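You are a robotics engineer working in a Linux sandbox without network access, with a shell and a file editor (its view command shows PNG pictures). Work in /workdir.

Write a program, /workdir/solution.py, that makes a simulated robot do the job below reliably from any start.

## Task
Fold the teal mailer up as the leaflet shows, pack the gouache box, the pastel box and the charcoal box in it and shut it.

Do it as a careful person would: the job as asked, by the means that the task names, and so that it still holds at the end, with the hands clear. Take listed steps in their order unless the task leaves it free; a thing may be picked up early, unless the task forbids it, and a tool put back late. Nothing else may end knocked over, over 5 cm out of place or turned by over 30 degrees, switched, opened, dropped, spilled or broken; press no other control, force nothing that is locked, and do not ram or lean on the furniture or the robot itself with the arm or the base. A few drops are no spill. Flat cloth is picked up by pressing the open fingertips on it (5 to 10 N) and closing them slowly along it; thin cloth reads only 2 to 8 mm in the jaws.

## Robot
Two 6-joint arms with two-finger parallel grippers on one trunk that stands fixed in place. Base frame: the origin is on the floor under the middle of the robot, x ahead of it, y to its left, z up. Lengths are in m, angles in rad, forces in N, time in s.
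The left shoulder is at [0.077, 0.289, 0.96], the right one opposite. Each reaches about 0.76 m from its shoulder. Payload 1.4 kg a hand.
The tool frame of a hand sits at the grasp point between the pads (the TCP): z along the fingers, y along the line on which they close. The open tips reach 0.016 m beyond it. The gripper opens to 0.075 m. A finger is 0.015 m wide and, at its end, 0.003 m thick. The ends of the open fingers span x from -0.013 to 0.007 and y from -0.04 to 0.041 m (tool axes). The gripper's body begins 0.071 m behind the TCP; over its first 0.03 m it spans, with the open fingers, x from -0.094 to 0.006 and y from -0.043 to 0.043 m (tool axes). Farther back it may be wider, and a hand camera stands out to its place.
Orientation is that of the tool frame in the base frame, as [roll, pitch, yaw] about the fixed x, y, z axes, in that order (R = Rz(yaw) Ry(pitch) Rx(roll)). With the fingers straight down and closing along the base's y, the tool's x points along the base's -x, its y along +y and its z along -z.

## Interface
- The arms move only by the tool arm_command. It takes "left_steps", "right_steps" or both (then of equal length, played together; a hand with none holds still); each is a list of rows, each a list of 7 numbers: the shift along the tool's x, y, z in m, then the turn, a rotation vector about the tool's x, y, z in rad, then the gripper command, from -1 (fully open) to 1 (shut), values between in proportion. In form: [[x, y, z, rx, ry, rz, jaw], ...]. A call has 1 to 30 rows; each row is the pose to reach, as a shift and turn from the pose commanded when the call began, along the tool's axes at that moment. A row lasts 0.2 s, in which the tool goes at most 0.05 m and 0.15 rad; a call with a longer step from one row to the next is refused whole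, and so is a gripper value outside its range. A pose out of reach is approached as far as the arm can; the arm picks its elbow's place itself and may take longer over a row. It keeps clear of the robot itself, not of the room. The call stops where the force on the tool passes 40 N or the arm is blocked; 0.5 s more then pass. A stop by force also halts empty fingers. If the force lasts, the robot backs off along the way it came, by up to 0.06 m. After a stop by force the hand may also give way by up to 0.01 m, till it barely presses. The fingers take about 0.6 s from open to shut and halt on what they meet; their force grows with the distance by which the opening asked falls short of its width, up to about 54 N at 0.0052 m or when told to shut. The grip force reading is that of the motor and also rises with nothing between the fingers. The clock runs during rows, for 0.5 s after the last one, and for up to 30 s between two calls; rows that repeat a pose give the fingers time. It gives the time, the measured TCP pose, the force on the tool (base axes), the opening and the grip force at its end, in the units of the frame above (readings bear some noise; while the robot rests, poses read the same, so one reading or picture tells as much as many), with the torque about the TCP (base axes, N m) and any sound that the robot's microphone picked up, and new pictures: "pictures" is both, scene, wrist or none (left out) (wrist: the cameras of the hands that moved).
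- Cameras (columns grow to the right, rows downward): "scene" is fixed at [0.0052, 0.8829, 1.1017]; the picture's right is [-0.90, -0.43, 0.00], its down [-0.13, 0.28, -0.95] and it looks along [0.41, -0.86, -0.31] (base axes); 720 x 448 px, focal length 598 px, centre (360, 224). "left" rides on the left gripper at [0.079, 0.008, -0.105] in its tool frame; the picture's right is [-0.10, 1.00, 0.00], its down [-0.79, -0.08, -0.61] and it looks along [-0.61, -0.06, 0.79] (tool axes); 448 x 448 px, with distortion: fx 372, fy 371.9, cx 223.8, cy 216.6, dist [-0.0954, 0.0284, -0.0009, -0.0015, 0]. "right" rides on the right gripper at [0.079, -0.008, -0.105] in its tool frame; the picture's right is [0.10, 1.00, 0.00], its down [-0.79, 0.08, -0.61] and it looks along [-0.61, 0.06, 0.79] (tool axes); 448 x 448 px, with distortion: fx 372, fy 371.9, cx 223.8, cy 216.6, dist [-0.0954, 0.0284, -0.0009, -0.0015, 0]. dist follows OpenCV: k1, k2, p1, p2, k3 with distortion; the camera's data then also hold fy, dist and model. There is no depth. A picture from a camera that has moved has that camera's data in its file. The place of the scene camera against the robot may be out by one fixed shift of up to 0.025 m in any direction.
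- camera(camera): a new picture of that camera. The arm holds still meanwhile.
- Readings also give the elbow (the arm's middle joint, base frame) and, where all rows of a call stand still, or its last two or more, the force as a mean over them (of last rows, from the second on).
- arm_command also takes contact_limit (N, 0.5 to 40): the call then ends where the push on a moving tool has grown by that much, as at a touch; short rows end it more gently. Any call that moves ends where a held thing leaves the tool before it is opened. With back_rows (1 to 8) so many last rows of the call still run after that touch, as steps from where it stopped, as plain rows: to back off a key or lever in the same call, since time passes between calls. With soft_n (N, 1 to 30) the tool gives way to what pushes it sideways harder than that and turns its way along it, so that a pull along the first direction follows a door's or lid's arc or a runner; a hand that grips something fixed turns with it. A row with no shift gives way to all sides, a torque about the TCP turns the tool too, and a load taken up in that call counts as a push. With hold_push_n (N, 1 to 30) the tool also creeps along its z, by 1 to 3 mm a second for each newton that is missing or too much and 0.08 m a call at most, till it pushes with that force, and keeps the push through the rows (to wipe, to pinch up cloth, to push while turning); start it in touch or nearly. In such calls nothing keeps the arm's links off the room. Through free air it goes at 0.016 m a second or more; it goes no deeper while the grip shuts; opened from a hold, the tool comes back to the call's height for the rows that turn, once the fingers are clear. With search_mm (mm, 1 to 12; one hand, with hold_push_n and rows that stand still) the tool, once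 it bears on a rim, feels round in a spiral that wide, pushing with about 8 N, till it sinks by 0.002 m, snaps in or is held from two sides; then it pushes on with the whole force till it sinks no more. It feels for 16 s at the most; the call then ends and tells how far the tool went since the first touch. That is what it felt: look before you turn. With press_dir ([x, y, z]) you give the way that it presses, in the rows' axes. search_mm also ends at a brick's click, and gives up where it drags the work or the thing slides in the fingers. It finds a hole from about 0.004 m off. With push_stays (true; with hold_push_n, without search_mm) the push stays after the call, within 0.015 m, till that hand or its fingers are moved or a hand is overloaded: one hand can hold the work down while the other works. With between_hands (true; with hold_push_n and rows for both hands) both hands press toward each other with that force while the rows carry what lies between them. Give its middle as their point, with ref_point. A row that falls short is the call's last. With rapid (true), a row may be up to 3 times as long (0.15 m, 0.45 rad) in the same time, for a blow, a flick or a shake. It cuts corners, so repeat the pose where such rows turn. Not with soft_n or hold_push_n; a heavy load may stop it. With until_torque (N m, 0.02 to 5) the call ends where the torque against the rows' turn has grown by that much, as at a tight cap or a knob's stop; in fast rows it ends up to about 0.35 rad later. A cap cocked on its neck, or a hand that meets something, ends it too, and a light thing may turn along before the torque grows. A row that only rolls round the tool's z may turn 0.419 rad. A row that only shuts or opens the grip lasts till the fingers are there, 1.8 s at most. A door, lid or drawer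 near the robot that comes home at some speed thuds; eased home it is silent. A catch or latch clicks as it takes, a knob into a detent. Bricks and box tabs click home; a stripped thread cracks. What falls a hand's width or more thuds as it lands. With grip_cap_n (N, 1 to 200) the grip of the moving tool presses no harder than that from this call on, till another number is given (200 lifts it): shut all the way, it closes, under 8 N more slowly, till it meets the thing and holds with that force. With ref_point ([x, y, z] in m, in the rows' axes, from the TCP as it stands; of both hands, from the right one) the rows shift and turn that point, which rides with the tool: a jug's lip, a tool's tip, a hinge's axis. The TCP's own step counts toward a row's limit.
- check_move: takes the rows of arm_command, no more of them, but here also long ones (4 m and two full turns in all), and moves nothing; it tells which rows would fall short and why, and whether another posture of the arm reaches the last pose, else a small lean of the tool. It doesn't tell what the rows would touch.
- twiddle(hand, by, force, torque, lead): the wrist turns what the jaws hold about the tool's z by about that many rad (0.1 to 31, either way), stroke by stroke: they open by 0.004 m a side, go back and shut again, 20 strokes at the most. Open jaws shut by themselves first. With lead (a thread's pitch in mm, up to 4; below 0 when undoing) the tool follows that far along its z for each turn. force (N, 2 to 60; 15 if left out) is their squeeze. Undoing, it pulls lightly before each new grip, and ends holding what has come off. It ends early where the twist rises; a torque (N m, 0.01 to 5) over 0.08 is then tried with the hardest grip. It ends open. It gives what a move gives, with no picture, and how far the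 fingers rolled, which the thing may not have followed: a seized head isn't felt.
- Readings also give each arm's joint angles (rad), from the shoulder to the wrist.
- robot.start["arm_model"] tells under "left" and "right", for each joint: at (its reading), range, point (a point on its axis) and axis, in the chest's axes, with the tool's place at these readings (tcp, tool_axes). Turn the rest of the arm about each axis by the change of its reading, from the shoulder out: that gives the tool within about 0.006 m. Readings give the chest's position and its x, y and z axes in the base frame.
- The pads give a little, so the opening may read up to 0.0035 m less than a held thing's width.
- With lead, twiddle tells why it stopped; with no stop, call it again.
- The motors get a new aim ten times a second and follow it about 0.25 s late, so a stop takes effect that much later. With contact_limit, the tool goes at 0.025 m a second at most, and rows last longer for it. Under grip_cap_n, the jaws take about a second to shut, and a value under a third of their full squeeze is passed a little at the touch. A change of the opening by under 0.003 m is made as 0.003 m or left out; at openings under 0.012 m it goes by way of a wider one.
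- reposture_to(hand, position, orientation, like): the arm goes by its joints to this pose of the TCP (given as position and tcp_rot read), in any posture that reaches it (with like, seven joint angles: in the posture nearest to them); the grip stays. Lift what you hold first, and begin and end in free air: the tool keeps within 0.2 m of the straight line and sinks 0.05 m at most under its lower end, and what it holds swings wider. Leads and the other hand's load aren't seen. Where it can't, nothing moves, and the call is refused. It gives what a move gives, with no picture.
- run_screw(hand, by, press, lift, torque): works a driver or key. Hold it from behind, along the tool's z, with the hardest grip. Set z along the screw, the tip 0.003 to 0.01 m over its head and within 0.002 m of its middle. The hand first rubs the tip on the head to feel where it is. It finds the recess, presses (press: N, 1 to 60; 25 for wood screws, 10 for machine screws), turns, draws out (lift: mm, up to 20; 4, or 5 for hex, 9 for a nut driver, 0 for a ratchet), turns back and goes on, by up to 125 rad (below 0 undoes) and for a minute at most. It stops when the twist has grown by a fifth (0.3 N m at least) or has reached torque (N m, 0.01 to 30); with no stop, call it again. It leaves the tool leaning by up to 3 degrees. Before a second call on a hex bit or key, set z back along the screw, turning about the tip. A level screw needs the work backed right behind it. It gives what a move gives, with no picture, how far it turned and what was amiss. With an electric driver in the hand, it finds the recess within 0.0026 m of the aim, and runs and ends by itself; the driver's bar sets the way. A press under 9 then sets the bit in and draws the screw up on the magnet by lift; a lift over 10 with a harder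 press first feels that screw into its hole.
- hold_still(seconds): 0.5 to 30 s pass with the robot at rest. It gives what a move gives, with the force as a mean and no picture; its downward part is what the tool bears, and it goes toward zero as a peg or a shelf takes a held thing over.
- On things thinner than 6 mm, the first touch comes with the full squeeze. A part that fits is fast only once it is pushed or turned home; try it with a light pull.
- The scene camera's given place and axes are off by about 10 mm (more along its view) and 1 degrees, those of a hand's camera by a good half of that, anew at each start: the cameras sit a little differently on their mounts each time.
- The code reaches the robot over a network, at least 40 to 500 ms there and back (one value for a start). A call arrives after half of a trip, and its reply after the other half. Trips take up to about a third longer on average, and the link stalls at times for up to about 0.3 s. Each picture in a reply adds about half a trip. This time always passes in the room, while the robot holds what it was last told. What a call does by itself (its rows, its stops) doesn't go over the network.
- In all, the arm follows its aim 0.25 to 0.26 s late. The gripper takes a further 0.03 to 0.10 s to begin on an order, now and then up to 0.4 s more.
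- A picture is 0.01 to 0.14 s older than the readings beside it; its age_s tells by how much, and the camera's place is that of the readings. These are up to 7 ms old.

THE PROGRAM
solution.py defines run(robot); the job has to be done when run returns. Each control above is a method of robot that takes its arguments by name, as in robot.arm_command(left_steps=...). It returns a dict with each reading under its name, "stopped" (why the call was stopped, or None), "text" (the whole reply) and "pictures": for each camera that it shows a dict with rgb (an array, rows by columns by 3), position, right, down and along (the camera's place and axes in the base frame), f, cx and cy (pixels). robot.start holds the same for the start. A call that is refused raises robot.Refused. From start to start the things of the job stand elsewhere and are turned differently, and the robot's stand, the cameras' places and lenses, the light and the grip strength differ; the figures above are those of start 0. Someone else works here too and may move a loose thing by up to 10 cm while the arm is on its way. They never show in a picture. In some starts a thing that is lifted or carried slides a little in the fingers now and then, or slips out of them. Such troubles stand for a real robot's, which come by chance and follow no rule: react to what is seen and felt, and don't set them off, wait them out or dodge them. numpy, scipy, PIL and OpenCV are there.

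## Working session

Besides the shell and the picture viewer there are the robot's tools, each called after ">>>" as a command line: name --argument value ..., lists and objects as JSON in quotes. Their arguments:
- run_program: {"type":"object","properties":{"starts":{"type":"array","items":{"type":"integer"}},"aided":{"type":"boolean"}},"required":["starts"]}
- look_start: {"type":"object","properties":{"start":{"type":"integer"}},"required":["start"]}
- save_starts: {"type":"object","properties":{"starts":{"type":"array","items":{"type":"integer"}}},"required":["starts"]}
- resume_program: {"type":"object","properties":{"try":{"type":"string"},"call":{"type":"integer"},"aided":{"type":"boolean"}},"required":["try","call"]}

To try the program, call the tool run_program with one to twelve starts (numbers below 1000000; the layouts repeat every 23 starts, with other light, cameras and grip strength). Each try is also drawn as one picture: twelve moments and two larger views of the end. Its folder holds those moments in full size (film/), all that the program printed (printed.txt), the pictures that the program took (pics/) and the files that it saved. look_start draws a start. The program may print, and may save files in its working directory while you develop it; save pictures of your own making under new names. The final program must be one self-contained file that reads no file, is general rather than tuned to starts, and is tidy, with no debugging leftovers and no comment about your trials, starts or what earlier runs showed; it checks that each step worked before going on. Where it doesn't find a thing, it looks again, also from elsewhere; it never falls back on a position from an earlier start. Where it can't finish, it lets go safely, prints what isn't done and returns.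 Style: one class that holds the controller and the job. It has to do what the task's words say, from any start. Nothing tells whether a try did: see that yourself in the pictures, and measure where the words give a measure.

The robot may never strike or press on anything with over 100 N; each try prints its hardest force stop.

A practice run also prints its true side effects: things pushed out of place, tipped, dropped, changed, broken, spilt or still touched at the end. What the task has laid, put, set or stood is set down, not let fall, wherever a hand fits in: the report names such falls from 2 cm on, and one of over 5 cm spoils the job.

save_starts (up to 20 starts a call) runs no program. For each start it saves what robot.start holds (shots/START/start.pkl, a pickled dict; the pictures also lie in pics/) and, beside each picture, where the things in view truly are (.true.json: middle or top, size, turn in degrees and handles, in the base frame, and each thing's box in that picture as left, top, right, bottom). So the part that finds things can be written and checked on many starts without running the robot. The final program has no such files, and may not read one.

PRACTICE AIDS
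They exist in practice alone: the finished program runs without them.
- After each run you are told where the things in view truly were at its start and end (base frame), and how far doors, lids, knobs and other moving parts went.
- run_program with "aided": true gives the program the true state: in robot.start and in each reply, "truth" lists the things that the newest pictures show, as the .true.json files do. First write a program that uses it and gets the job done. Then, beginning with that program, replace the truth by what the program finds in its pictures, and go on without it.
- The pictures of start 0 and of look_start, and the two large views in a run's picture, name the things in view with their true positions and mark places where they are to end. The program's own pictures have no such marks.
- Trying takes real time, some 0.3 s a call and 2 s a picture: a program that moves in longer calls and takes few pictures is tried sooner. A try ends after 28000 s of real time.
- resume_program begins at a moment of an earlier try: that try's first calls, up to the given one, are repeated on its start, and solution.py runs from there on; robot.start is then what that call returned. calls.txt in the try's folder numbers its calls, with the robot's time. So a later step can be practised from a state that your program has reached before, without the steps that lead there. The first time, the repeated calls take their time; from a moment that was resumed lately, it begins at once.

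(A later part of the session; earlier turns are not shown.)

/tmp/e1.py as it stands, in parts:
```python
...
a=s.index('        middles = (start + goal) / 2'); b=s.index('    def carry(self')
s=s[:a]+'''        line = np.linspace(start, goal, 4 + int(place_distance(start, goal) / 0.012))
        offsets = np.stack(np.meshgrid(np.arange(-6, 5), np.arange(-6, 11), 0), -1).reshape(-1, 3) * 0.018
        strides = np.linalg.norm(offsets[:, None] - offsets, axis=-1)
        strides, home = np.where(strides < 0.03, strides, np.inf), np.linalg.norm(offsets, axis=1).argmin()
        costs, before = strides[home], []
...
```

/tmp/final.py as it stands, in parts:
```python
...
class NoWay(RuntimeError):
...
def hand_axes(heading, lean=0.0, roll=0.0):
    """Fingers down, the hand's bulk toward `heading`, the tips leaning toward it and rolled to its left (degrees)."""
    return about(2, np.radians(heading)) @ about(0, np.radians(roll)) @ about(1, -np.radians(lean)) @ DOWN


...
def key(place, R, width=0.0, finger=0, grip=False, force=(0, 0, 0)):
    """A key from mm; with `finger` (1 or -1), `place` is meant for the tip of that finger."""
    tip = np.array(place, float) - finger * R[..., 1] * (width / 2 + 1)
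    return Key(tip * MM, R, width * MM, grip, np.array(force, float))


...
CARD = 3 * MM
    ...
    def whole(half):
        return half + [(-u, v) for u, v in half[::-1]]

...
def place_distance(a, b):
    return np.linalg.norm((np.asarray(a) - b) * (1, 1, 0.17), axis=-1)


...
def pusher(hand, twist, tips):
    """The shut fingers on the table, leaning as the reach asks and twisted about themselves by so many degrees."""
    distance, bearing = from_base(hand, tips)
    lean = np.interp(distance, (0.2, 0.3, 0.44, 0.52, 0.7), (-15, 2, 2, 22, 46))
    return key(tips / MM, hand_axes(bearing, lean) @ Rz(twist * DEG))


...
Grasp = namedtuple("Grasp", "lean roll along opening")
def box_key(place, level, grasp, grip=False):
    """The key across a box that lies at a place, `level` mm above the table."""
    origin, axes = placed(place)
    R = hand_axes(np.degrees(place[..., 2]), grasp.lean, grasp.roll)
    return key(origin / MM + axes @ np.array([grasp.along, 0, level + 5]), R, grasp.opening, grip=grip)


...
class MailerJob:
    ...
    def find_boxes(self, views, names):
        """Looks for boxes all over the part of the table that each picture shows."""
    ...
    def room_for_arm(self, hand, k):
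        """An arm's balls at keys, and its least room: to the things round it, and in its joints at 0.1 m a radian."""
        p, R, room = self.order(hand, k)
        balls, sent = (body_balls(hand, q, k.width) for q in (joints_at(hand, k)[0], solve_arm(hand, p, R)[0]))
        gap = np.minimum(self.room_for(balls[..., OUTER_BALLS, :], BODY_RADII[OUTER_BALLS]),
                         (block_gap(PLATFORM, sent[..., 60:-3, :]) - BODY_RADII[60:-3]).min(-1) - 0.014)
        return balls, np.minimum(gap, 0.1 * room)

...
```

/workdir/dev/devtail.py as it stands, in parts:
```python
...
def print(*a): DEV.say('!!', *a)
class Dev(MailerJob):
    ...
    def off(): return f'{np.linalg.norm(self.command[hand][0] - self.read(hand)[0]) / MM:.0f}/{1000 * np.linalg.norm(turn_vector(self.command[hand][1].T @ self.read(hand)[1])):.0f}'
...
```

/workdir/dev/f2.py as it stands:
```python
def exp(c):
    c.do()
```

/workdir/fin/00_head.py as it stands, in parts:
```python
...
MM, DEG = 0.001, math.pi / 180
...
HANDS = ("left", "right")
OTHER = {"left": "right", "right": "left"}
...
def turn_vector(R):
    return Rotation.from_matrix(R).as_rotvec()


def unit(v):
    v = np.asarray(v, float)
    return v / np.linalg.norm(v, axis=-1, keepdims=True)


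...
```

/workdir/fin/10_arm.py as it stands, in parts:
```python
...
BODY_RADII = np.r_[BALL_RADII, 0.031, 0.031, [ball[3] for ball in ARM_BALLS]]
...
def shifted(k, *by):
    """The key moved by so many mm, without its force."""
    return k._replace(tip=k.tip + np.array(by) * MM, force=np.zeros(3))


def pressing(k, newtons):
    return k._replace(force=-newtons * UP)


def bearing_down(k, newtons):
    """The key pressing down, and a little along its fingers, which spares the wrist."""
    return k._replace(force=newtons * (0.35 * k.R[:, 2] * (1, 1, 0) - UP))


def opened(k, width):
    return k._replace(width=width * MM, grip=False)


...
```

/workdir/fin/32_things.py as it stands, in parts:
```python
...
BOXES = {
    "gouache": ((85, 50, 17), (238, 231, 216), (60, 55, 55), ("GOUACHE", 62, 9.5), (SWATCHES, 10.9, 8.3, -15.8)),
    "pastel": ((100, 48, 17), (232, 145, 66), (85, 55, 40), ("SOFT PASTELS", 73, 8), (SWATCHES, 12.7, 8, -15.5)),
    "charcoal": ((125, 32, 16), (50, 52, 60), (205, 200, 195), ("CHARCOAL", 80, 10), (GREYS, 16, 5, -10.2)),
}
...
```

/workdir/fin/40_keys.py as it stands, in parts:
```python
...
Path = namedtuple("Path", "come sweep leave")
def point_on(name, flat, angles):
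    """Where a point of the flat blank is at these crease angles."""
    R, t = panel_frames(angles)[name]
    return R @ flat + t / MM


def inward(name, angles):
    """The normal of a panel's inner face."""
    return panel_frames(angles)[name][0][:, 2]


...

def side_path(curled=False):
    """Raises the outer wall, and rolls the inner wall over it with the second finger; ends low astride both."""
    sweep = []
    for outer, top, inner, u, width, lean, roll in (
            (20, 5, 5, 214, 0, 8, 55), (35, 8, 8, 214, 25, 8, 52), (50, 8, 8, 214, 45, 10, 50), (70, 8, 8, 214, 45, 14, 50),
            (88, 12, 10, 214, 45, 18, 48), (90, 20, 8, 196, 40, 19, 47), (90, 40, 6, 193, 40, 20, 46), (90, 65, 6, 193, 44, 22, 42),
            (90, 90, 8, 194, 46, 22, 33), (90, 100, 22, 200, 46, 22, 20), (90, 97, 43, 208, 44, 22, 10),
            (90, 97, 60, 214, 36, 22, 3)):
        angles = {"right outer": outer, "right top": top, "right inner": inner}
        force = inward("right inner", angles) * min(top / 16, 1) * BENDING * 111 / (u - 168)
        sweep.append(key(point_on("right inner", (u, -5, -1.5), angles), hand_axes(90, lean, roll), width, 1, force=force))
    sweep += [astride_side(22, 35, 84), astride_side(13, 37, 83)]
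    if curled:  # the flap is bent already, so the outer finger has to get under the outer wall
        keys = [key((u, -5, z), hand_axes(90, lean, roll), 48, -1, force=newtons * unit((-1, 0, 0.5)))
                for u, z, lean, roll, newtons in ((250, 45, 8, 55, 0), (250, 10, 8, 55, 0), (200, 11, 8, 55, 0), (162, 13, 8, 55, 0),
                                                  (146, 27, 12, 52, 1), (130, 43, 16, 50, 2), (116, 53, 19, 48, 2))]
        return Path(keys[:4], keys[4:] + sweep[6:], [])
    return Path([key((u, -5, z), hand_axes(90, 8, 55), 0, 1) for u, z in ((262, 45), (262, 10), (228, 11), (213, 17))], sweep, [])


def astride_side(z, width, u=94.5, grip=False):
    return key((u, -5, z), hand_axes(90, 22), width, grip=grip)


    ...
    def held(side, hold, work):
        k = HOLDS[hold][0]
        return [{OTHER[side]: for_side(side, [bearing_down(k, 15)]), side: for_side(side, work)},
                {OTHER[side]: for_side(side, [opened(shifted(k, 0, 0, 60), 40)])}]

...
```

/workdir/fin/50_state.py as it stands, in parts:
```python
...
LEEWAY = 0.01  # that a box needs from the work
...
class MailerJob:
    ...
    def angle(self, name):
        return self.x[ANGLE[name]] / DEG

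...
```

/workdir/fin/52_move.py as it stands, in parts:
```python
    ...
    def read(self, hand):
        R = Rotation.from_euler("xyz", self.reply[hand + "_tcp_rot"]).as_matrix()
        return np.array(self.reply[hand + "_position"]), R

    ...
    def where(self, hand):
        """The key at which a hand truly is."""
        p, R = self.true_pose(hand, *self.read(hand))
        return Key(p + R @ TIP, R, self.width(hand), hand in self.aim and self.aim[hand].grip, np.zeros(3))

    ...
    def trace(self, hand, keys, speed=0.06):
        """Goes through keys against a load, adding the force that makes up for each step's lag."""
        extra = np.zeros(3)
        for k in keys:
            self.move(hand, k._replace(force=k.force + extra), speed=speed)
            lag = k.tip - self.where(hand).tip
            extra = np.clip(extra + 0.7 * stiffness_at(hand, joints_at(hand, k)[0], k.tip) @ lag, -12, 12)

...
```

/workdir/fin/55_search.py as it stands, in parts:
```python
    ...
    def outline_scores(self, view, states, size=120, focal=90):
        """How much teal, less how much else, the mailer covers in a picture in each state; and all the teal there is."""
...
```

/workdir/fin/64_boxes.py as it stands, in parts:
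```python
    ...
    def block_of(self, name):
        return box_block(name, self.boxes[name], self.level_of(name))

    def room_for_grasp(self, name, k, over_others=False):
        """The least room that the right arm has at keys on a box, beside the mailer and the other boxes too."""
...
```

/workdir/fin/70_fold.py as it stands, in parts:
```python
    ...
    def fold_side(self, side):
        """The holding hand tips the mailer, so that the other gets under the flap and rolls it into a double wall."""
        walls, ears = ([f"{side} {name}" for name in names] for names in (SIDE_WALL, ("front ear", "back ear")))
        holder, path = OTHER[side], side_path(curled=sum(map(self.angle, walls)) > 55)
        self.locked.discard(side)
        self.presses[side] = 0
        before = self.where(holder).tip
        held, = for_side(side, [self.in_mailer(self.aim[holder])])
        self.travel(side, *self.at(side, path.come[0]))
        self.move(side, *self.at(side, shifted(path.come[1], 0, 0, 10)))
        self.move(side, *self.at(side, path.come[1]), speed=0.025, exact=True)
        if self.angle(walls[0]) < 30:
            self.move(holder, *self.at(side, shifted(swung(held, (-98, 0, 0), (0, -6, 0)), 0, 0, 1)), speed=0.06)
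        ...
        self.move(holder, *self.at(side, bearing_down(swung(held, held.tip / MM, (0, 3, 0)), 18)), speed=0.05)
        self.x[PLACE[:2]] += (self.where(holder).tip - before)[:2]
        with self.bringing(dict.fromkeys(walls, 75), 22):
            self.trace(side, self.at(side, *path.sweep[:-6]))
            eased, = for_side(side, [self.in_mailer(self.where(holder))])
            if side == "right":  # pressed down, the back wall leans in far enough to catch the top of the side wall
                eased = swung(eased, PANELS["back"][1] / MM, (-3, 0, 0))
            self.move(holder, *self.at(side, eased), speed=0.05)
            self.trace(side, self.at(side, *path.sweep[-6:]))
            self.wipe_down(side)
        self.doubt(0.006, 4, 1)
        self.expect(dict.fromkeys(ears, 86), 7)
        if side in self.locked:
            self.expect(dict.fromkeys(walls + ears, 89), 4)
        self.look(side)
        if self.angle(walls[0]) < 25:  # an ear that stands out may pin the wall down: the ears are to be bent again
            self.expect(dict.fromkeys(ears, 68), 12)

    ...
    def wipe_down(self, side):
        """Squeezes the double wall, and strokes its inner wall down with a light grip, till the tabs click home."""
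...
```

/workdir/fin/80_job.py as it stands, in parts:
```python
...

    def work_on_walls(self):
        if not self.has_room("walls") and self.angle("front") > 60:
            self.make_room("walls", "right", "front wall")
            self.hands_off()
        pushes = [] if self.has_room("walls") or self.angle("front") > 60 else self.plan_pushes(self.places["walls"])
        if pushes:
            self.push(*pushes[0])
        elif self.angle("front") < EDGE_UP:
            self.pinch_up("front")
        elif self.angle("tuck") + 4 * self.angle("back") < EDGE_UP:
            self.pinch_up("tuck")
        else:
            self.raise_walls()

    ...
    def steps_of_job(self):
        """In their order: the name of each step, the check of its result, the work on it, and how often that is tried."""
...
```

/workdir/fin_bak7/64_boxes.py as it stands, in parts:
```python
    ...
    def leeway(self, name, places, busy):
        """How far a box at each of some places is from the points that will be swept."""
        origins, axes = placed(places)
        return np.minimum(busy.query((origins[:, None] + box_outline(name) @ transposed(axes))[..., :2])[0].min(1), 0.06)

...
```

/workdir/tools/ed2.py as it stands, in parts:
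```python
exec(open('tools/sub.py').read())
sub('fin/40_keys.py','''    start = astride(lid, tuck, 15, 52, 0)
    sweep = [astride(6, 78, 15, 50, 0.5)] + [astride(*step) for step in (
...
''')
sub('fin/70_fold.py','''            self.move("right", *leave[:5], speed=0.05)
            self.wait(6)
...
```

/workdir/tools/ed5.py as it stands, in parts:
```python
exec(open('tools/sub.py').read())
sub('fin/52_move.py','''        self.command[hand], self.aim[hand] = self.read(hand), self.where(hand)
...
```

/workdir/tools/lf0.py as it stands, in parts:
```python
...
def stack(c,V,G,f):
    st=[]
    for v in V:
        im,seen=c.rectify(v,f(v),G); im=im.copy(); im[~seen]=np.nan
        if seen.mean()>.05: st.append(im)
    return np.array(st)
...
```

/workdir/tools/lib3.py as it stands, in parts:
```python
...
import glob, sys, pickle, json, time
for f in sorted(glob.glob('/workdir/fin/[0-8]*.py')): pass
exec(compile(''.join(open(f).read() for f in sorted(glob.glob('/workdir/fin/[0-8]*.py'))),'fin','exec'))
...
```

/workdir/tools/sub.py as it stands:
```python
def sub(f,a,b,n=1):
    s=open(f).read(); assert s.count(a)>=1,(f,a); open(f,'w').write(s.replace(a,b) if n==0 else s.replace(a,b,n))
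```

```bash
cd /workdir && cp -r fin fin_bak13 && python3 - <<'EOF'
exec(open('tools/sub.py').read())
sub('fin/40_keys.py', '''def side_path(curled=False):''', '''def side_path():''')
sub('fin/40_keys.py', '''    if curled:  # the flap is bent already, so the outer finger has to get under the outer wall
        keys = [key((u, -5, z), hand_axes(90, lean, roll), 48, -1, force=newtons * unit((-1, 0, 0.5)))
                for u, z, lean, roll, newtons in ((250, 45, 8, 55, 0), (250, 10, 8, 55, 0), (200, 11, 8, 55, 0), (162, 13, 8, 55, 0),
                                                  (146, 27, 12, 52, 1), (130, 43, 16, 50, 2), (116, 53, 19, 48, 2))]
        return Path(keys[:4], keys[4:] + sweep[6:], [])
    return Path([key((u, -5, z), hand_axes(90, 8, 55), 0, 1) for u, z in ((262, 45), (262, 10), (228, 11), (213, 17))], sweep, [])
''', '''    come = [key((u, -5, z), hand_axes(90, 8, 55), 0, 1) for u, z in ((262, 45), (262, 10), (228, 11), (213, 17))]
    return Path(come, sweep, [])


def curled_side_path():
    """For a flap that has sprung open: its inner wall passes over the ears only once the outer wall stands."""
    def at(u, z, width=0, lean=8, roll=55, newtons=0):
        return key((u, -5, z), hand_axes(90, lean, roll), width, -1, force=newtons * unit((-1, 0, 0.2)))

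    raising = [at(146, 27, 0, 10, 55, 1), at(124, 45, 0, 14, 55, 1), at(103, 53, 0, 18, 55, 2)]
    opening = [at(135, 38, 0, 12), at(190, 32, 0, 10, 60), at(190, 32, 70, 10, 60), at(150, 32, 70, 10, 60)]
    rolling = [at(134, 42, 70, 12, 60, 1), at(116, 50, 70, 16, 60, 2), at(101, 52, 66, 18, 55, 3),
               at(101, 50, 50, 20, 40, 3), at(101, 50, 42, 22, 25, 3), at(101, 44, 36, 22, 10, 2)]
    return Path([at(250, 45), at(250, 10), at(200, 11), at(162, 13)],
                raising + opening + rolling + side_path().sweep[-2:], [])
''')
sub('fin/70_fold.py', '''        holder, path = OTHER[side], side_path(curled=sum(map(self.angle, walls)) > 55)
''', '''        holder, path = OTHER[side], curled_side_path() if sum(map(self.angle, walls)) > 55 else side_path()
''')
sub('fin/70_fold.py', '''            self.trace(side, self.at(side, *path.sweep[-6:]))
            self.wipe_down(side)
''', '''            self.trace(side, self.at(side, *path.sweep[-6:]))
            if self.where(side).tip[2] > self.aim[side].tip[2] + 0.025:
                raise RuntimeError("the inner wall has jammed")
            self.wipe_down(side)
''')
EOF
grep -n "side_path" fin/*.py; ./go2 False "c.VERBOSE=True; c.work_on_side('right'); c.VERBOSE=False; c.do()" 094_start999:545
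```

```text
fin/40_keys.py:97:def side_path():
fin/40_keys.py:113:def curled_side_path():
fin/40_keys.py:123:                raising + opening + rolling + side_path().sweep[-2:], [])
fin/40_keys.py:225:    front, back, side = front_wall_path(), back_wall_path(), side_path()
fin/70_fold.py:179:        holder, path = OTHER[side], curled_side_path() if sum(map(self.angle, walls)) > 55 else side_path()
094_start999:545 -> 973
```

>>> resume_program --try "094_start999" --call 973 --aided true

```text
start 999: the program ran to its end; ended at 1294 s after 316 calls; force stops 0; side effects: none; picture: runs/096_start999/film.png
truly, at the start (base frame, m): teal mailer middle [0.301, 0.126, 0.742], turned -23.0 degrees; gouache box middle [0.662, -0.036, 0.748], turned 129.0 degrees; teal mailer inside top [0.302, 0.13, 0.743], turned -23.0 degrees; pastel box middle [0.489, -0.151, 0.748], turned 118.0 degrees; charcoal box middle [0.578, -0.074, 0.748], turned -34.0 degrees; teal mailer back wall middle [0.336, 0.211, 0.742], turned to 0.0 degrees (shut 90.0, open 0.0); teal mailer lid middle [0.371, 0.295, 0.742], turned to -0.0 degrees (shut 90.0, open 0.0); teal mailer right back ear middle [0.448, 0.163, 0.742], turned to -0.0 degrees (shut 90.0, open 0.0); teal mailer left back ear middle [0.224, 0.257, 0.742], turned to -0.0 degrees (shut 90.0, open 0.0); teal mailer right lid wing middle [0.475, 0.252, 0.742], turned to -0.0 degrees (shut 90.0, open 0.0); teal mailer right outer wall middle [0.422, 0.075, 0.742], turned to 0.0 degrees (shut 90.0, open 0.0); teal mailer left lid wing middle [0.268, 0.339, 0.742], turned to -0.0 degrees (shut 90.0, open 0.0); teal mailer left outer wall middle [0.179, 0.177, 0.742], turned to 0.0 degrees (shut 90.0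, open 0.0); teal mailer front wall middle [0.265, 0.041, 0.742], turned to -0.0 degrees (shut 90.0, open 0.0); teal mailer right wall top middle [0.456, 0.061, 0.742], turned to -0.0 degrees (shut 90.0, open 0.0); teal mailer tuck flap middle [0.405, 0.376, 0.742], turned to 0.0 degrees (shut 90.0, open 0.0)
truly, at the end (base frame, m): teal mailer middle [0.421, 0.019, 0.741], turned -77.0 degrees; gouache box middle [0.582, -0.311, 0.765], turned 133.0 degrees; teal mailer inside top [0.425, 0.02, 0.743], turned -77.0 degrees; pastel box middle [0.579, -0.309, 0.748], turned 134.0 degrees; charcoal box middle [0.649, -0.182, 0.748], turned 31.0 degrees; teal mailer left lid wing middle [0.471, 0.146, 0.864], turned to 0.1 degrees (shut 90.0, open 0.0); teal mailer left wall top middle [0.399, 0.112, 0.808], turned to 94.0 degrees (shut 90.0, open 0.0); teal mailer left front ear middle [0.367, 0.104, 0.774], turned to 89.5 degrees (shut 90.0, open 0.0); teal mailer left outer wall middle [0.399, 0.115, 0.775], turned to 89.6 degrees (shut 90.0, open 0.0); teal mailer left inner wall middle [0.4, 0.108, 0.775], turned to 85.3 degrees (shut 90.0, open 0.0); teal mailer right front ear middle [0.411, -0.081, 0.774], turned to 89.5 degrees (shut 90.0, open 0.0); teal mailer right wall top middle [0.443, -0.074, 0.808], turned to 92.0 degrees (shut 90.0, open 0.0); teal mailer tuck flap middle [0.516, 0.041, 0.948], turned to 11.4 degrees (shut 90.0, open 0.0); teal mailer right outer wall middle [0.444, -0.077, 0.775], turned to 89.6 degrees (shut 90.0, open 0.0); teal mailer right inner wall middle [0.442, -0.07, 0.775], turned to 87.4 degrees (shut 90.0, open 0.0); teal mailer right lid wing middle [0.523, -0.072, 0.863], turned to -1.1 degrees (shut 90.0, open 0.0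)
truly, parts that move: teal mailer back wall turns from 90 (shut) to 0 (open) degrees: 0 at the start, 0 to 92.3 on the way, 89.1 at the end; teal mailer lid turns from 90 (shut) to 0 (open) degrees: -0 at the start, -17.2 to -0 on the way, -16.7 at the end; teal mailer right back ear turns from 90 (shut) to 0 (open) degrees: -0 at the start, -0 to 92.3 on the way, 89.5 at the end; teal mailer left back ear turns from 90 (shut) to 0 (open) degrees: -0 at the start, -0 to 95.9 on the way, 89.5 at the end; teal mailer right lid wing turns from 90 (shut) to 0 (open) degrees: -0 at the start, -1.4 to -0 on the way, -1.1 at the end; teal mailer right outer wall turns from 90 (shut) to 0 (open) degrees: 0 at the start, 0 to 90.4 on the way, 89.6 at the end; teal mailer left lid wing turns from 90 (shut) to 0 (open) degrees: -0 at the start, -0 to 0.1 on the way, 0.1 at the end; teal mailer left outer wall turns from 90 (shut) to 0 (open) degrees: 0 at the start, 0 to 90.4 on the way, 89.6 at the end
```

```bash
cd /workdir && sed -n '/fold_side/,$p' runs/096_start999/log.txt | cut -c3-130 | head -70
```

```text
fold_side right
     #598 r:248,-6,21 lag 1,1,-0 w0.0 | -0,-7,-1 t0
     #600 r:248,-6,11 lag 1,1,0 w0.0 | -0,-7,-1 t0
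     #602 l:-99,25,34 lag 0,-3,-0 w2.2 | -0,-7,-1 t5 lo=5
     #604 r:162,-6,12 lag -0,1,1 w0.0 | -1,-8,-1 t5
     #606 l:-97,26,32 lag 2,-3,1 w2.2 | -2,-5,-2 t0 lo=1
     #608 r:144,-7,28 lag 2,2,-0 w0.0 | -1,-7,-2 t0 ro=34
     #610 r:125,-5,43 lag -1,0,3 w0.0 | -1,-7,-2 t0 ro=57
     #612 r:103,-5,53 lag -1,-0,1 w0.0 | -1,-7,-2 t0 ro=85
     #614 r:133,-4,41 lag 1,-1,-2 w0.0 | -1,-7,-2 t0
     #616 r:190,-5,34 lag -0,0,-1 w0.0 | -1,-7,-2 t0 ro=40
     #618 r:173,-5,62 lag -1,-0,1 w69.8 | -1,-7,-2 t0
     #620 r:132,-5,63 lag -0,0,0 w69.8 | -1,-7,-2 t0
     #622 r:116,-6,74 lag 0,1,-1 w69.8 | -1,-7,-2 t0 ro=50
     #624 r:96,-5,82 lag 2,0,-1 w69.8 | -1,-7,-2 t0 ro=72
     #626 l:-96,29,35 lag -1,-4,-2 w2.2 | -2,-6,-2 t0 lbe=94
     #628 r:77,-6,83 lag 4,1,-3 w67.0 | -3,-6,-3 t0 B=90 ro=90
     #630 r:77,-5,70 lag 4,0,-3 w50.4 | -5,-8,-4 t0 ro=86
     #632 r:80,-5,59 lag 1,0,0 w42.1 | -6,-8,-4 t0 ro=82 rt=52 ri=58
     #634 r:81,-4,53 lag 1,-1,-5 w34.4 | -6,-8,-4 t0 lbe=96 rt=49 ri=81
     #636 r:93,-4,19 lag -9,-1,3 w34.3 | -5,-8,-4 t0 ro=89 rt=78 ri=91 rbe=90
     #638 r:87,-6,11 lag -4,1,2 w37.3 | -5,-8,-4 t0 ri=89
     #640 r:88,-5,11 lag 5,-0,4 w16.1 | -3,-8,-4 t0 rt=71 ri=103
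     #642 r:93,-3,12 lag 2,-2,3 w8.5 | -1,-7,-3 t0 lbe=94 rt=69 ri=111
     #644 r:93,-3,12 lag 2,-2,3 w9.1 | -1,-7,-3 t0
    light 4 w9.1 g9.9
 heard click, click 646
     #646 r:94,-4,8 lag 1,-1,-1 w9.4 | -1,-7,-3 t0 rt=80 ri=100
     #648 r:93,-3,9 lag 2,-2,1 w9.4 | -1,-7,-3 t0
     #650 r:93,-5,9 lag -0,-0,1 w16.4 | -1,-7,-3 t0
     #652 r:95,-5,98 lag -1,0,2 w30.4 | -1,-7,-3 t0
 look 1 r2 m0.57 c0.94 @386,-4,-94 err 7,1,1 rt=80(89) ri=99(89) BAD
press_side right
     #661 r:82,-3,76 lag -0,-1,-0 w0.0 | 1,-7,-1 t0
     #663 r:84,-6,65 lag -2,2,5 w0.0 | 1,-7,-1 t0 rt=94 ri=86
     #665 r:81,-6,98 lag 1,2,2 w0.0 | 3,-9,-1 t0
 look 2 r2 m0.58 c0.94 @383,-5,-95 err 6,2,0 BAD
71
take_hold left side wall
carry right 12
0.01 ~0.01 ~0.01   look 3 l2 m0.63 c0.95 @428,17,-77 err 7,1,0 BAD
take_hold left side wall
fold_side left
 stop 715 row 2 (left hand): the held thing left the tool
    light 2 w9.2 g10.6
 heard click, click 719
    anchor l 4/8 -> 3/8 1.5s other 0 
 look 4 l2 m0.64 c0.94 @430,17,-77 err 7,-0,0 lo=90 lt=81(89) li=98(89) lbe=90 BAD
press_side left
 look 5 l2 m0.63 c0.95 @428,20,-76 err 7,1,1 lt=94(90) li=85(90) BAD
    anchor r 4/7 -> 4/7 0.9s other 0 
D F=89 B=89 L=-17 T=11 lo=90 lt=94 li=85 lfe=90 lbe=90 lw=0 ro=90 rt=92 ri=87 rfe=90 rbe=90 rw=-1
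lls 742 robot time 1294.2 real 222 done: ['left side wall']
```

```bash
cd /workdir; awk 'length>120 {print FILENAME":"FNR":"$0}' fin/*.py | sed 's/^fin.//' 
```

```text
10_arm.py:62:    for z, thick, heel, count in ((14.5, 3, -6, 3), (8, 4, -11, 4), (0, 5, -17, 5), (-10, 7.5, -25, 5), (-20, 10, -32, 5),
10_arm.py:76:OUTER_BALLS = np.r_[0, 1, 4, 5, 34, 35, 52, 53, 60, 61, 68:74, 76:87:3, 77, 83, 86:len(BODY_RADII)]  # enough for its outline
30_view.py:78:    """Looks along each normal for the place where teal ends; gives which are in sight, which were found, how far off."""
32_things.py:55:    blur = cv2.GaussianBlur(image * weight[..., None], (0, 0), size) / (cv2.GaussianBlur(weight, (0, 0), size) + 1e-4)[..., None]
32_things.py:66:        (image, pattern * inner[..., None]), ((image ** 2).sum(2), inner), (seen, (pattern ** 2).sum(2) * inner), (seen, whole / whole.sum())))
40_keys.py:47:    sweep = [at(-109, 18, force=2 * inward("front", {"front": 25})), at(-99, 33, force=3 * inward("front", {"front": 40}))]
40_keys.py:50:        sweep.append(at(*point_on("front", (0, -111, -1.5), {"front": a})[1:], force=newtons * inward("front", {"front": a})))
40_keys.py:85:                [*(shifted(k, 0, 0, 0) for k in sweep[6:3:-1]), shifted(sweep[3], 10, 5, 0), shifted(sweep[3], 40, 0, 70)])
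40_keys.py:92:        return key(point_on("tuck", (-15, 268, 3 + off), angles), hand_axes(90, 45, 28), force=-newtons * inward("lid", angles))
40_keys.py:101:            (20, 5, 5, 214, 0, 8, 55), (35, 8, 8, 214, 25, 8, 52), (50, 8, 8, 214, 45, 10, 50), (70, 8, 8, 214, 45, 14, 50),
40_keys.py:102:            (88, 12, 10, 214, 45, 18, 48), (90, 20, 8, 196, 40, 19, 47), (90, 40, 6, 193, 40, 20, 46), (90, 65, 6, 193, 44, 22, 42),
40_keys.py:107:        sweep.append(key(point_on("right inner", (u, -5, -1.5), angles), hand_axes(90, lean, roll), width, 1, force=force))
40_keys.py:141:                [*(shifted(k, 0, 0, 0) for k in sweep[6:3:-1]), shifted(sweep[3], 10, 0, 0), shifted(sweep[3], 50, -10, 20)])
40_keys.py:156:                [at(-28, 90, 3), at(-15, 66, 3), at(0, 62, 3), at(14, 60, 3), at(2, 60, 3), at(2, 60, 30), at(2, 60, 30, 50)])
40_keys.py:160:    """One finger on the lid and one on the tuck steer the tuck behind the front wall; then the first presses it home."""
40_keys.py:236:        "left side": Stage(facing, {**TRAY, "left outer": 0, "left top": 0, "left inner": 0}, held("left", "side wall", sides)),
52_move.py:42:        """The pose to command for a key, and the joints' room there; soft joints are sent on by what its force bends."""
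55_fit.py:19:            near, beyond = (panel_hit(name, (eye - t) @ R, (points + out * pixel[:, None] * aside - t) @ R) for out in (-2, 3))
55_fit.py:42:        prior, P = np.r_[self.x, np.zeros(6 * len(views))], block_diag(self.P, *[np.diag(SHOT_SPREAD ** 2)] * len(views))
55_search.py:11:        """How much teal, less how much else, the mailer covers in a picture in each state; and all the teal there is."""
55_search.py:51:        """The state that best explains some pictures: first by the outline, then crease by crease, then by all edges."""
55_search.py:55:            most = self.x[n] + max(1.3 * spread, 20 * DEG)  # card springs back, so it is seldom folded farther than expected
55_search.py:58:            scores = sum(self.outline_scores(view, trials)[0] for view in views) / 12 - ((angles - self.x[n]) / spread) ** 2 / 2
56_survey.py:80:        self.places = {name: self.best_place(*list(STAGES)[n:n + (3 if 0 < n < 8 else 1)]) for n, name in enumerate(STAGES)}
58_look.py:30:        camera = SimpleNamespace(**{**vars(self.last_view[hand]), "opening": OPENING, "other_arm": self.arm_balls(OTHER[hand])})
62_shift.py:6:        reach = [np.minimum(self.room_for_arm(hand, pusher(hand, twist, grid))[1], self.on_table(grid)).astype(np.float32)
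62_shift.py:19:                        digs_in |= (pusher(hand, twist, tips).R[..., 0] * unit(np.gradient(tips, axis=1))).sum(-1) > 0.45
62_shift.py:33:                    best = min(best, (option[0] + 3 * place_distance(option[1], goal), option[2]), key=lambda pair: pair[0])
62_shift.py:77:        """Moves the mailer with the hand that holds it, whose camera tells if it slips; the other one looks at the end."""
62_shift.py:93:        if slipped or np.linalg.norm(now.tip - held.tip) > 0.015 or np.linalg.norm(turn_vector(now.R.T @ held.R)) > 0.15:
64_boxes.py:6:        grid = np.stack(np.meshgrid(np.arange(-0.24, 0.25, 0.02), np.arange(-0.13, 0.31, 0.02), [CARD / 2]), -1).reshape(-1, 3)
64_boxes.py:15:                  self.mailer_points(WALLS_UP, self.plan_carry("left", HOLDS["front wall"][0], WALLS_UP, walls, self.places["right ears"]))]
64_boxes.py:58:            if other != name and not (over_others and np.linalg.norm((self.block_of(other).centre - k.tip)[..., :2], axis=-1).max() < 0.04):
64_boxes.py:63:        """The best way to take a box for each lean of the hand: its merit, the grasp, and the hand's turn from the box."""
64_boxes.py:67:            for roll, along in [(0, 0)] if upright else [(r, a * length) for r in (0, -12, 12) for a in (0, -0.25, 0.25)]:
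64_boxes.py:95:        """How best to put a box out of the way: grasp, turn, key, place and the box beneath; `need` values a handy place."""
64_boxes.py:103:                handy = self.room_for_grasp(name, box_key(places, level, Grasp(22, 0, 0, BOXES[name][0][1] + 16)), other) > 0.008
64_boxes.py:104:                on_top = np.max([self.room_for_grasp(name, box_key(places, 34, Grasp(lean, 0, 0, 66)), other) for lean in (15, 32, 47)], 0)
64_boxes.py:105:                score = (np.minimum(clear, 0.025) + 0.15 * clear - 0.005 * place_distance(places, self.boxes[name])) / MM
64_boxes.py:106:                score += 25 * ((leeway("charcoal", places, busy, 34) > LEEWAY) & (on_top > 0.008)) + need * handy - 12 * bool(other)
64_boxes.py:139:        sightings = self.find_boxes(views, [name for name in BOXES if name not in self.boxes and name not in self.packed])
64_boxes.py:140:        for score, name, place in sorted(((s, name, p) for name in sightings for s, p in sightings[name]), key=lambda s: -s[0]):
64_boxes.py:146:        """Draws a box that cannot be grasped toward the arm with a fingertip: by one end, so that it turns, or by its top."""
64_boxes.py:155:            strokes.append((outward @ radial + 40 * aligning, foot + arm + np.outer((0.022, -0.04), outward) + 0.005 * UP, 0))
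70_fold.py:52:                grips = [(side, hold), (OTHER[side], hold)] + [(hand, "front middle") for hand in HANDS if not self.packed]
70_fold.py:73:        return min(self.room_for_arm(OTHER[side], k)[1] for k in self.at(side, bearing_down(k, 9), opened(shifted(k, 0, 0, 60), 40)))
70_fold.py:86:        hand, span, spots = ("right", 67, (-45, -25, 25, 45)) if name == "front" else ("left", 65, (0, -25, 25, -45, 45))
70_fold.py:223:            strokes = [pressing(astride_side(z, 10, grip=True), newtons) for z, newtons in ((z - 2, 4), (10, 7), (7, 9))]
80_job.py:50:            self.until("clearing", lambda: not self.in_the_way(busy), lambda: self.clear_box(self.in_the_way(busy)[0], busy), 16)
80_job.py:108:        """In their order: the name of each step, the check of its result, the work on it, and how often that is tried."""
80_job.py:112:        return [("front and back walls", lambda: self.angle("front") > 70 and self.angle("back") > 55, self.work_on_walls, 24),
80_job.py:136:            print(f"{trouble}; not done:", ", ".join(what for what, *_ in self.steps_of_job() if what not in self.finished))
```

```bash
cd /workdir && ./mkfinal /tmp/before.py && cat > tools/wrap.py <<'EOF'
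"""breaks lines over 120 columns at the shallowest comma or keyword inside brackets"""
import glob, io, tokenize
def wrap(path):
    text = open(path).read(); pre = 'class A:\n' if text.lstrip('\n').startswith('    ') else ''
    lines = (pre + text).split('\n'); skip = set()
    while True:
        long = [i for i, l in enumerate(lines) if len(l) > 120 and l not in skip]
        if not long: break
        i = long[0]; stack, options, last = [], [], None
        for t in tokenize.generate_tokens(io.StringIO('\n'.join(lines)).readline):
            if t.start[0] > i + 1: break
            if t.start[0] == i + 1 and stack and last is not None and last.end[0] == i + 1 and t.type not in (tokenize.NL, tokenize.COMMENT):
                kind = 0 if t.string in ('for', 'if') else 1 if last.string == ',' else 2 if t.string in ('and', 'or') else None
                if kind is not None and 40 < t.start[1] <= 121 and stack[-1] + len(lines[i]) - t.start[1] <= 120:
                    options.append((len(stack), kind, -t.start[1], stack[-1]))
            if t.type == tokenize.OP and t.string in '([{': stack.append(t.end[1])
            if t.type == tokenize.OP and t.string in ')]}': stack.pop()
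            last = t
        if not options: skip.add(lines[i]); print(path, i + 1 - bool(pre), lines[i].strip()[:60]); continue
        _, _, col, indent = min(options); l = lines[i]
        lines[i:i + 1] = [l[:-col].rstrip(), ' ' * indent + l[-col:]]
    open(path, 'w').write('\n'.join(lines)[len(pre):])
for f in sorted(glob.glob('/workdir/fin/*.py')): wrap(f)
EOF
python3 - <<'EOF'
exec(open('/workdir/tools/sub.py').read())
import os; os.chdir('/workdir/fin')
sub('10_arm.py', '''    for z, thick, heel, count in ((14.5, 3, -6, 3), (8, 4, -11, 4), (0, 5, -17, 5), (-10, 7.5, -25, 5), (-20, 10, -32, 5),
                                  (-32, 15, -43, 4), (-45, 21, -58, 4), (-60, 27, -82, 5)):''', '''    for z, thick, heel, count in ((14.5, 3, -6, 3), (8, 4, -11, 4), (0, 5, -17, 5), (-10, 7.5, -25, 5),
                                  (-20, 10, -32, 5), (-32, 15, -43, 4), (-45, 21, -58, 4), (-60, 27, -82, 5)):''')
sub('10_arm.py', '''86:len(BODY_RADII)]  # enough for its outline''', '''86:len(BODY_RADII)]  # its outline''')
sub('30_view.py', '''Looks along each normal for the place where teal ends; gives which are in sight, which were found, how far off.''', '''Seeks the end of the teal along each normal; gives which are in sight, which were found, and how far off.''')
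sub('32_things.py', '''    blur = cv2.GaussianBlur(image * weight[..., None], (0, 0), size) / (cv2.GaussianBlur(weight, (0, 0), size) + 1e-4)[..., None]''',
 '''    total = cv2.GaussianBlur(weight, (0, 0), size) + 1e-4
    blur = cv2.GaussianBlur(image * weight[..., None], (0, 0), size) / total[..., None]''')
sub('40_keys.py', '''            (20, 5, 5, 214, 0, 8, 55), (35, 8, 8, 214, 25, 8, 52), (50, 8, 8, 214, 45, 10, 50), (70, 8, 8, 214, 45, 14, 50),
            (88, 12, 10, 214, 45, 18, 48), (90, 20, 8, 196, 40, 19, 47), (90, 40, 6, 193, 40, 20, 46), (90, 65, 6, 193, 44, 22, 42),
            (90, 90, 8, 194, 46, 22, 33), (90, 100, 22, 200, 46, 22, 20), (90, 97, 43, 208, 44, 22, 10),
            (90, 97, 60, 214, 36, 22, 3)):''', '''            (20, 5, 5, 214, 0, 8, 55), (35, 8, 8, 214, 25, 8, 52), (50, 8, 8, 214, 45, 10, 50),
            (70, 8, 8, 214, 45, 14, 50), (88, 12, 10, 214, 45, 18, 48), (90, 20, 8, 196, 40, 19, 47),
            (90, 40, 6, 193, 40, 20, 46), (90, 65, 6, 193, 44, 22, 42), (90, 90, 8, 194, 46, 22, 33),
            (90, 100, 22, 200, 46, 22, 20), (90, 97, 43, 208, 44, 22, 10), (90, 97, 60, 214, 36, 22, 3)):''')
sub('40_keys.py', '''        sweep.append(at(*point_on("front", (0, -111, -1.5), {"front": a})[1:], force=newtons * inward("front", {"front": a})))''',
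'''        _, v, z = point_on("front", (0, -111, -1.5), {"front": a})
        sweep.append(at(v, z, force=newtons * inward("front", {"front": a})))''')
sub('40_keys.py', '''        sweep.append(key(point_on("right inner", (u, -5, -1.5), angles), hand_axes(90, lean, roll), width, 1, force=force))''',
'''        place = point_on("right inner", (u, -5, -1.5), angles)
        sweep.append(key(place, hand_axes(90, lean, roll), width, 1, force=force))''')
sub('40_keys.py', '''One finger on the lid and one on the tuck steer the tuck behind the front wall; then the first presses it home.''', '''A finger on the lid and one on the tuck steer the tuck behind the front wall; the first then presses it home.''')
sub('52_move.py', '''The pose to command for a key, and the joints' room there; soft joints are sent on by what its force bends.''', '''The pose to command for a key, allowing for what its force bends the joints; and the joints' room there.''')
sub('55_search.py', '''How much teal, less how much else, the mailer covers in a picture in each state; and all the teal there is.''', '''How much teal, less how much else, the mailer covers in a picture in each state; and the teal in all.''')
sub('55_search.py', '''The state that best explains some pictures: first by the outline, then crease by crease, then by all edges.''', '''The state that best explains some pictures: by the outline, then crease by crease, then by all edges.''')
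sub('55_search.py', '''  # card springs back, so it is seldom folded farther than expected''', '''  # card springs back rather than folds on''')
sub('55_search.py', '''            scores = sum(self.outline_scores(view, trials)[0] for view in views) / 12 - ((angles - self.x[n]) / spread) ** 2 / 2''',
'''            scores = sum(self.outline_scores(view, trials)[0] for view in views) / 12
            scores = scores - ((angles - self.x[n]) / spread) ** 2 / 2''')
sub('62_shift.py', '''                        digs_in |= (pusher(hand, twist, tips).R[..., 0] * unit(np.gradient(tips, axis=1))).sum(-1) > 0.45''',
'''                        ahead = unit(np.gradient(tips, axis=1))
                        digs_in |= (pusher(hand, twist, tips).R[..., 0] * ahead).sum(-1) > 0.45''')
sub('62_shift.py', '''Moves the mailer with the hand that holds it, whose camera tells if it slips; the other one looks at the end.''', '''Moves the mailer with the hand that holds it, whose camera tells if it slips.''')
sub('62_shift.py', '''        if slipped or np.linalg.norm(now.tip - held.tip) > 0.015 or np.linalg.norm(turn_vector(now.R.T @ held.R)) > 0.15:''',
'''        off, twisted = np.linalg.norm(now.tip - held.tip), np.linalg.norm(turn_vector(now.R.T @ held.R))
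        if slipped or off > 0.015 or twisted > 0.15:''')
sub('64_boxes.py', '''        grid = np.stack(np.meshgrid(np.arange(-0.24, 0.25, 0.02), np.arange(-0.13, 0.31, 0.02), [CARD / 2]), -1).reshape(-1, 3)''',
'''        grid = np.meshgrid(np.arange(-0.24, 0.25, 0.02), np.arange(-0.13, 0.31, 0.02), [CARD / 2])
        grid = np.stack(grid, -1).reshape(-1, 3)''')
sub('64_boxes.py', '''            if other != name and not (over_others and np.linalg.norm((self.block_of(other).centre - k.tip)[..., :2], axis=-1).max() < 0.04):''',
'''            beneath = np.linalg.norm((self.block_of(other).centre - k.tip)[..., :2], axis=-1).max() < 0.04
            if other != name and not (over_others and beneath):''')
sub('64_boxes.py', '''The best way to take a box for each lean of the hand: its merit, the grasp, and the hand's turn from the box.''', '''For each lean of the hand, the best way to take a box: merit, grasp, and the hand's turn from the box.''')
sub('64_boxes.py', '''How best to put a box out of the way: grasp, turn, key, place and the box beneath; `need` values a handy place.''', '''How to put a box out of the way: grasp, turn, key, place, the box beneath; `need` values a handy place.''')
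sub('64_boxes.py', '''                handy = self.room_for_grasp(name, box_key(places, level, Grasp(22, 0, 0, BOXES[name][0][1] + 16)), other) > 0.008
''', '''                again = Grasp(22, 0, 0, BOXES[name][0][1] + 16)
                handy = self.room_for_grasp(name, box_key(places, level, again), other) > 0.008
''')
sub('64_boxes.py', '''                score = (np.minimum(clear, 0.025) + 0.15 * clear - 0.005 * place_distance(places, self.boxes[name])) / MM
                score += 25 * ((leeway("charcoal", places, busy, 34) > LEEWAY) & (on_top > 0.008)) + need * handy - 12 * bool(other)''',
'''                stackable = (leeway("charcoal", places, busy, 34) > LEEWAY) & (on_top > 0.008)
                way = place_distance(places, self.boxes[name])
                score = (np.minimum(clear, 0.025) + 0.15 * clear - 0.005 * way) / MM
                score += 25 * stackable + need * handy - 12 * bool(other)''')
sub('64_boxes.py', '''        sightings = self.find_boxes(views, [name for name in BOXES if name not in self.boxes and name not in self.packed])
        for score, name, place in sorted(((s, name, p) for name in sightings for s, p in sightings[name]), key=lambda s: -s[0]):''',
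'''        found = self.find_boxes(views, [name for name in BOXES if name not in self.boxes and name not in self.packed])
        sightings = [(score, name, place) for name in found for score, place in found[name]]
        for score, name, place in sorted(sightings, key=lambda sighting: -sighting[0]):''')
sub('64_boxes.py', '''Draws a box that cannot be grasped toward the arm with a fingertip: by one end, so that it turns, or by its top.''', '''Draws a box that cannot be grasped toward the arm with a fingertip: by one end, to turn it, or by its top.''')
sub('70_fold.py', '''                grips = [(side, hold), (OTHER[side], hold)] + [(hand, "front middle") for hand in HANDS if not self.packed]''',
'''                grips = [(side, hold), (OTHER[side], hold)]
                grips += [(hand, "front middle") for hand in HANDS if not self.packed]''')
sub('70_fold.py', '''        return min(self.room_for_arm(OTHER[side], k)[1] for k in self.at(side, bearing_down(k, 9), opened(shifted(k, 0, 0, 60), 40)))''',
'''        keys = self.at(side, bearing_down(k, 9), opened(shifted(k, 0, 0, 60), 40))
        return min(self.room_for_arm(OTHER[side], k)[1] for k in keys)''')
sub('70_fold.py', '''        hand, span, spots = ("right", 67, (-45, -25, 25, 45)) if name == "front" else ("left", 65, (0, -25, 25, -45, 45))''',
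'''        hand, span, spots = {"front": ("right", 67, (-45, -25, 25, 45)),
                             "tuck": ("left", 65, (0, -25, 25, -45, 45))}[name]''')
sub('70_fold.py', '''            strokes = [pressing(astride_side(z, 10, grip=True), newtons) for z, newtons in ((z - 2, 4), (10, 7), (7, 9))]''',
'''            strokes = [pressing(astride_side(to, 10, grip=True), push) for to, push in ((z - 2, 4), (10, 7), (7, 9))]''')
sub('80_job.py', '''In their order: the name of each step, the check of its result, the work on it, and how often that is tried.''', '''For each step in order: its name, the check of its result, the work on it, and how often that is tried.''')
sub('80_job.py', '''        return [("front and back walls", lambda: self.angle("front") > 70 and self.angle("back") > 55, self.work_on_walls, 24),''', '''        return [("front and back walls", self.walls_up, self.work_on_walls, 24),''')
sub('80_job.py', '''    def work_on_walls(self):''', '''    def walls_up(self):
        return self.angle("front") > 70 and self.angle("back") > 55

    def work_on_walls(self):''')
sub('80_job.py', '''            print(f"{trouble}; not done:", ", ".join(what for what, *_ in self.steps_of_job() if what not in self.finished))''',
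'''            left_over = [what for what, *_ in self.steps_of_job() if what not in self.finished]
            print(f"{trouble}; not done:", ", ".join(left_over))''')
EOF
python3 tools/wrap.py; awk 'length>120 {print FILENAME":"FNR":"$0}' fin/*.py; ./mkfinal /tmp/after.py && sed -n '/def look_for_boxes/,+14p;/def room_for_grasp/,+12p' fin/64_boxes.py | head -40
```

```text
/workdir/fin/32_things.py 67 (image, pattern * inner[..., None]), ((image ** 2).sum(2), i
fin/32_things.py:67:        (image, pattern * inner[..., None]), ((image ** 2).sum(2), inner), (seen, (pattern ** 2).sum(2) * inner), (seen, whole / whole.sum())))
    def room_for_grasp(self, name, k, over_others=False):
        """The least room that the right arm has at keys on a box, beside the mailer and the other boxes too."""
        balls, room = self.room_for_arm("right", k)
        room = np.minimum(room, self.room_for_arm("right", shifted(k, 0, 0, HOVER))[1])
        room = np.minimum(room, (balls[..., 52:, 2] - BODY_RADII[52:]).min(-1) - TABLE_Z)
        origin, axes = self.mailer()
        for panel, (R, t) in panel_frames(self.x[ANGLES]).items():
            if self.angle("front") > 45:
                room = np.minimum(room, (panel_gap(panel, ((balls - origin) @ axes - t) @ R) - BODY_RADII).min(-1))
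        for other in self.boxes:
            beneath = np.linalg.norm((self.block_of(other).centre - k.tip)[..., :2], axis=-1).max() < 0.04
            if other != name and not (over_others and beneath):
                room = np.minimum(room, (block_gap(self.block_of(other), balls) - BODY_RADII).min(-1) + 0.004)
```

```bash
cd /workdir && sed -n 60,73p fin/32_things.py; grep -n "found" fin/64_boxes.py | cut -c1-140; python3 - <<'EOF'
import ast, difflib
def norm(p): return ast.unparse(ast.parse(open(p).read())).split('\n')
d=[l for l in difflib.unified_diff(norm('/tmp/before.py'), norm('/tmp/after.py'), lineterm='', n=0) if l[0]=='+' and '"""' not in l]
print(len(d))
EOF
```

```text
def likeness(image, seen, template, size):
    """How like the template each part of an image is, in pattern and in contrast; 1 at the most."""
    whole = np.ones(template.shape[:2], np.float32)
    image, pattern = fine_detail(image, seen, size), fine_detail(template, whole, size)
    inner = np.pad(whole[size // 2:-(size // 2), size // 2:-(size // 2)], size // 2)
    shared, own, expected, share = (cv2.matchTemplate(a.astype(np.float32), b, cv2.TM_CCORR) for a, b in (
        (image, pattern * inner[..., None]), ((image ** 2).sum(2), inner), (seen, (pattern ** 2).sum(2) * inner), (seen, whole / whole.sum())))
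    return np.where(share > 0.65, (1.4 + 0.6 * share) * shared / (own + expected + 1e-3), 0)


def box_block(name, place, level=0.0):
    size = np.array(BOXES[name][0]) * MM
    return Block(np.array([*place[:2], TABLE_Z + level * MM + size[2] / 2]), Rz(place[2]), size / 2)
147:        found = self.find_boxes(views, [name for name in BOXES if name not in self.boxes and name not in self.packed])
148:        sightings = [(score, name, place) for name in found for score, place in found[name]]
38
```

```bash
cd /workdir && python3 - <<'EOF'
exec(open('/workdir/tools/sub.py').read())
sub('fin/32_things.py', '''    shared, own, expected, share = (cv2.matchTemplate(a.astype(np.float32), b, cv2.TM_CCORR) for a, b in (
        (image, pattern * inner[..., None]), ((image ** 2).sum(2), inner), (seen, (pattern ** 2).sum(2) * inner), (seen, whole / whole.sum())))
''', '''    pairs = ((image, pattern * inner[..., None]), ((image ** 2).sum(2), inner),
             (seen, (pattern ** 2).sum(2) * inner), (seen, whole / whole.sum()))
    shared, own, expected, share = (cv2.matchTemplate(a.astype(np.float32), b, cv2.TM_CCORR) for a, b in pairs)
''')
EOF
./mk2 dev/f2.py; python3 -c "print([(n,n%23) for n in range(1012,1035)])"
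```

```text
[(1012, 0), (1013, 1), (1014, 2), (1015, 3), (1016, 4), (1017, 5), (1018, 6), (1019, 7), (1020, 8), (1021, 9), (1022, 10), (1023, 11), (1024, 12), (1025, 13), (1026, 14), (1027, 15), (1028, 16), (1029, 17), (1030, 18), (1031, 19), (1032, 20), (1033, 21), (1034, 22)]
```

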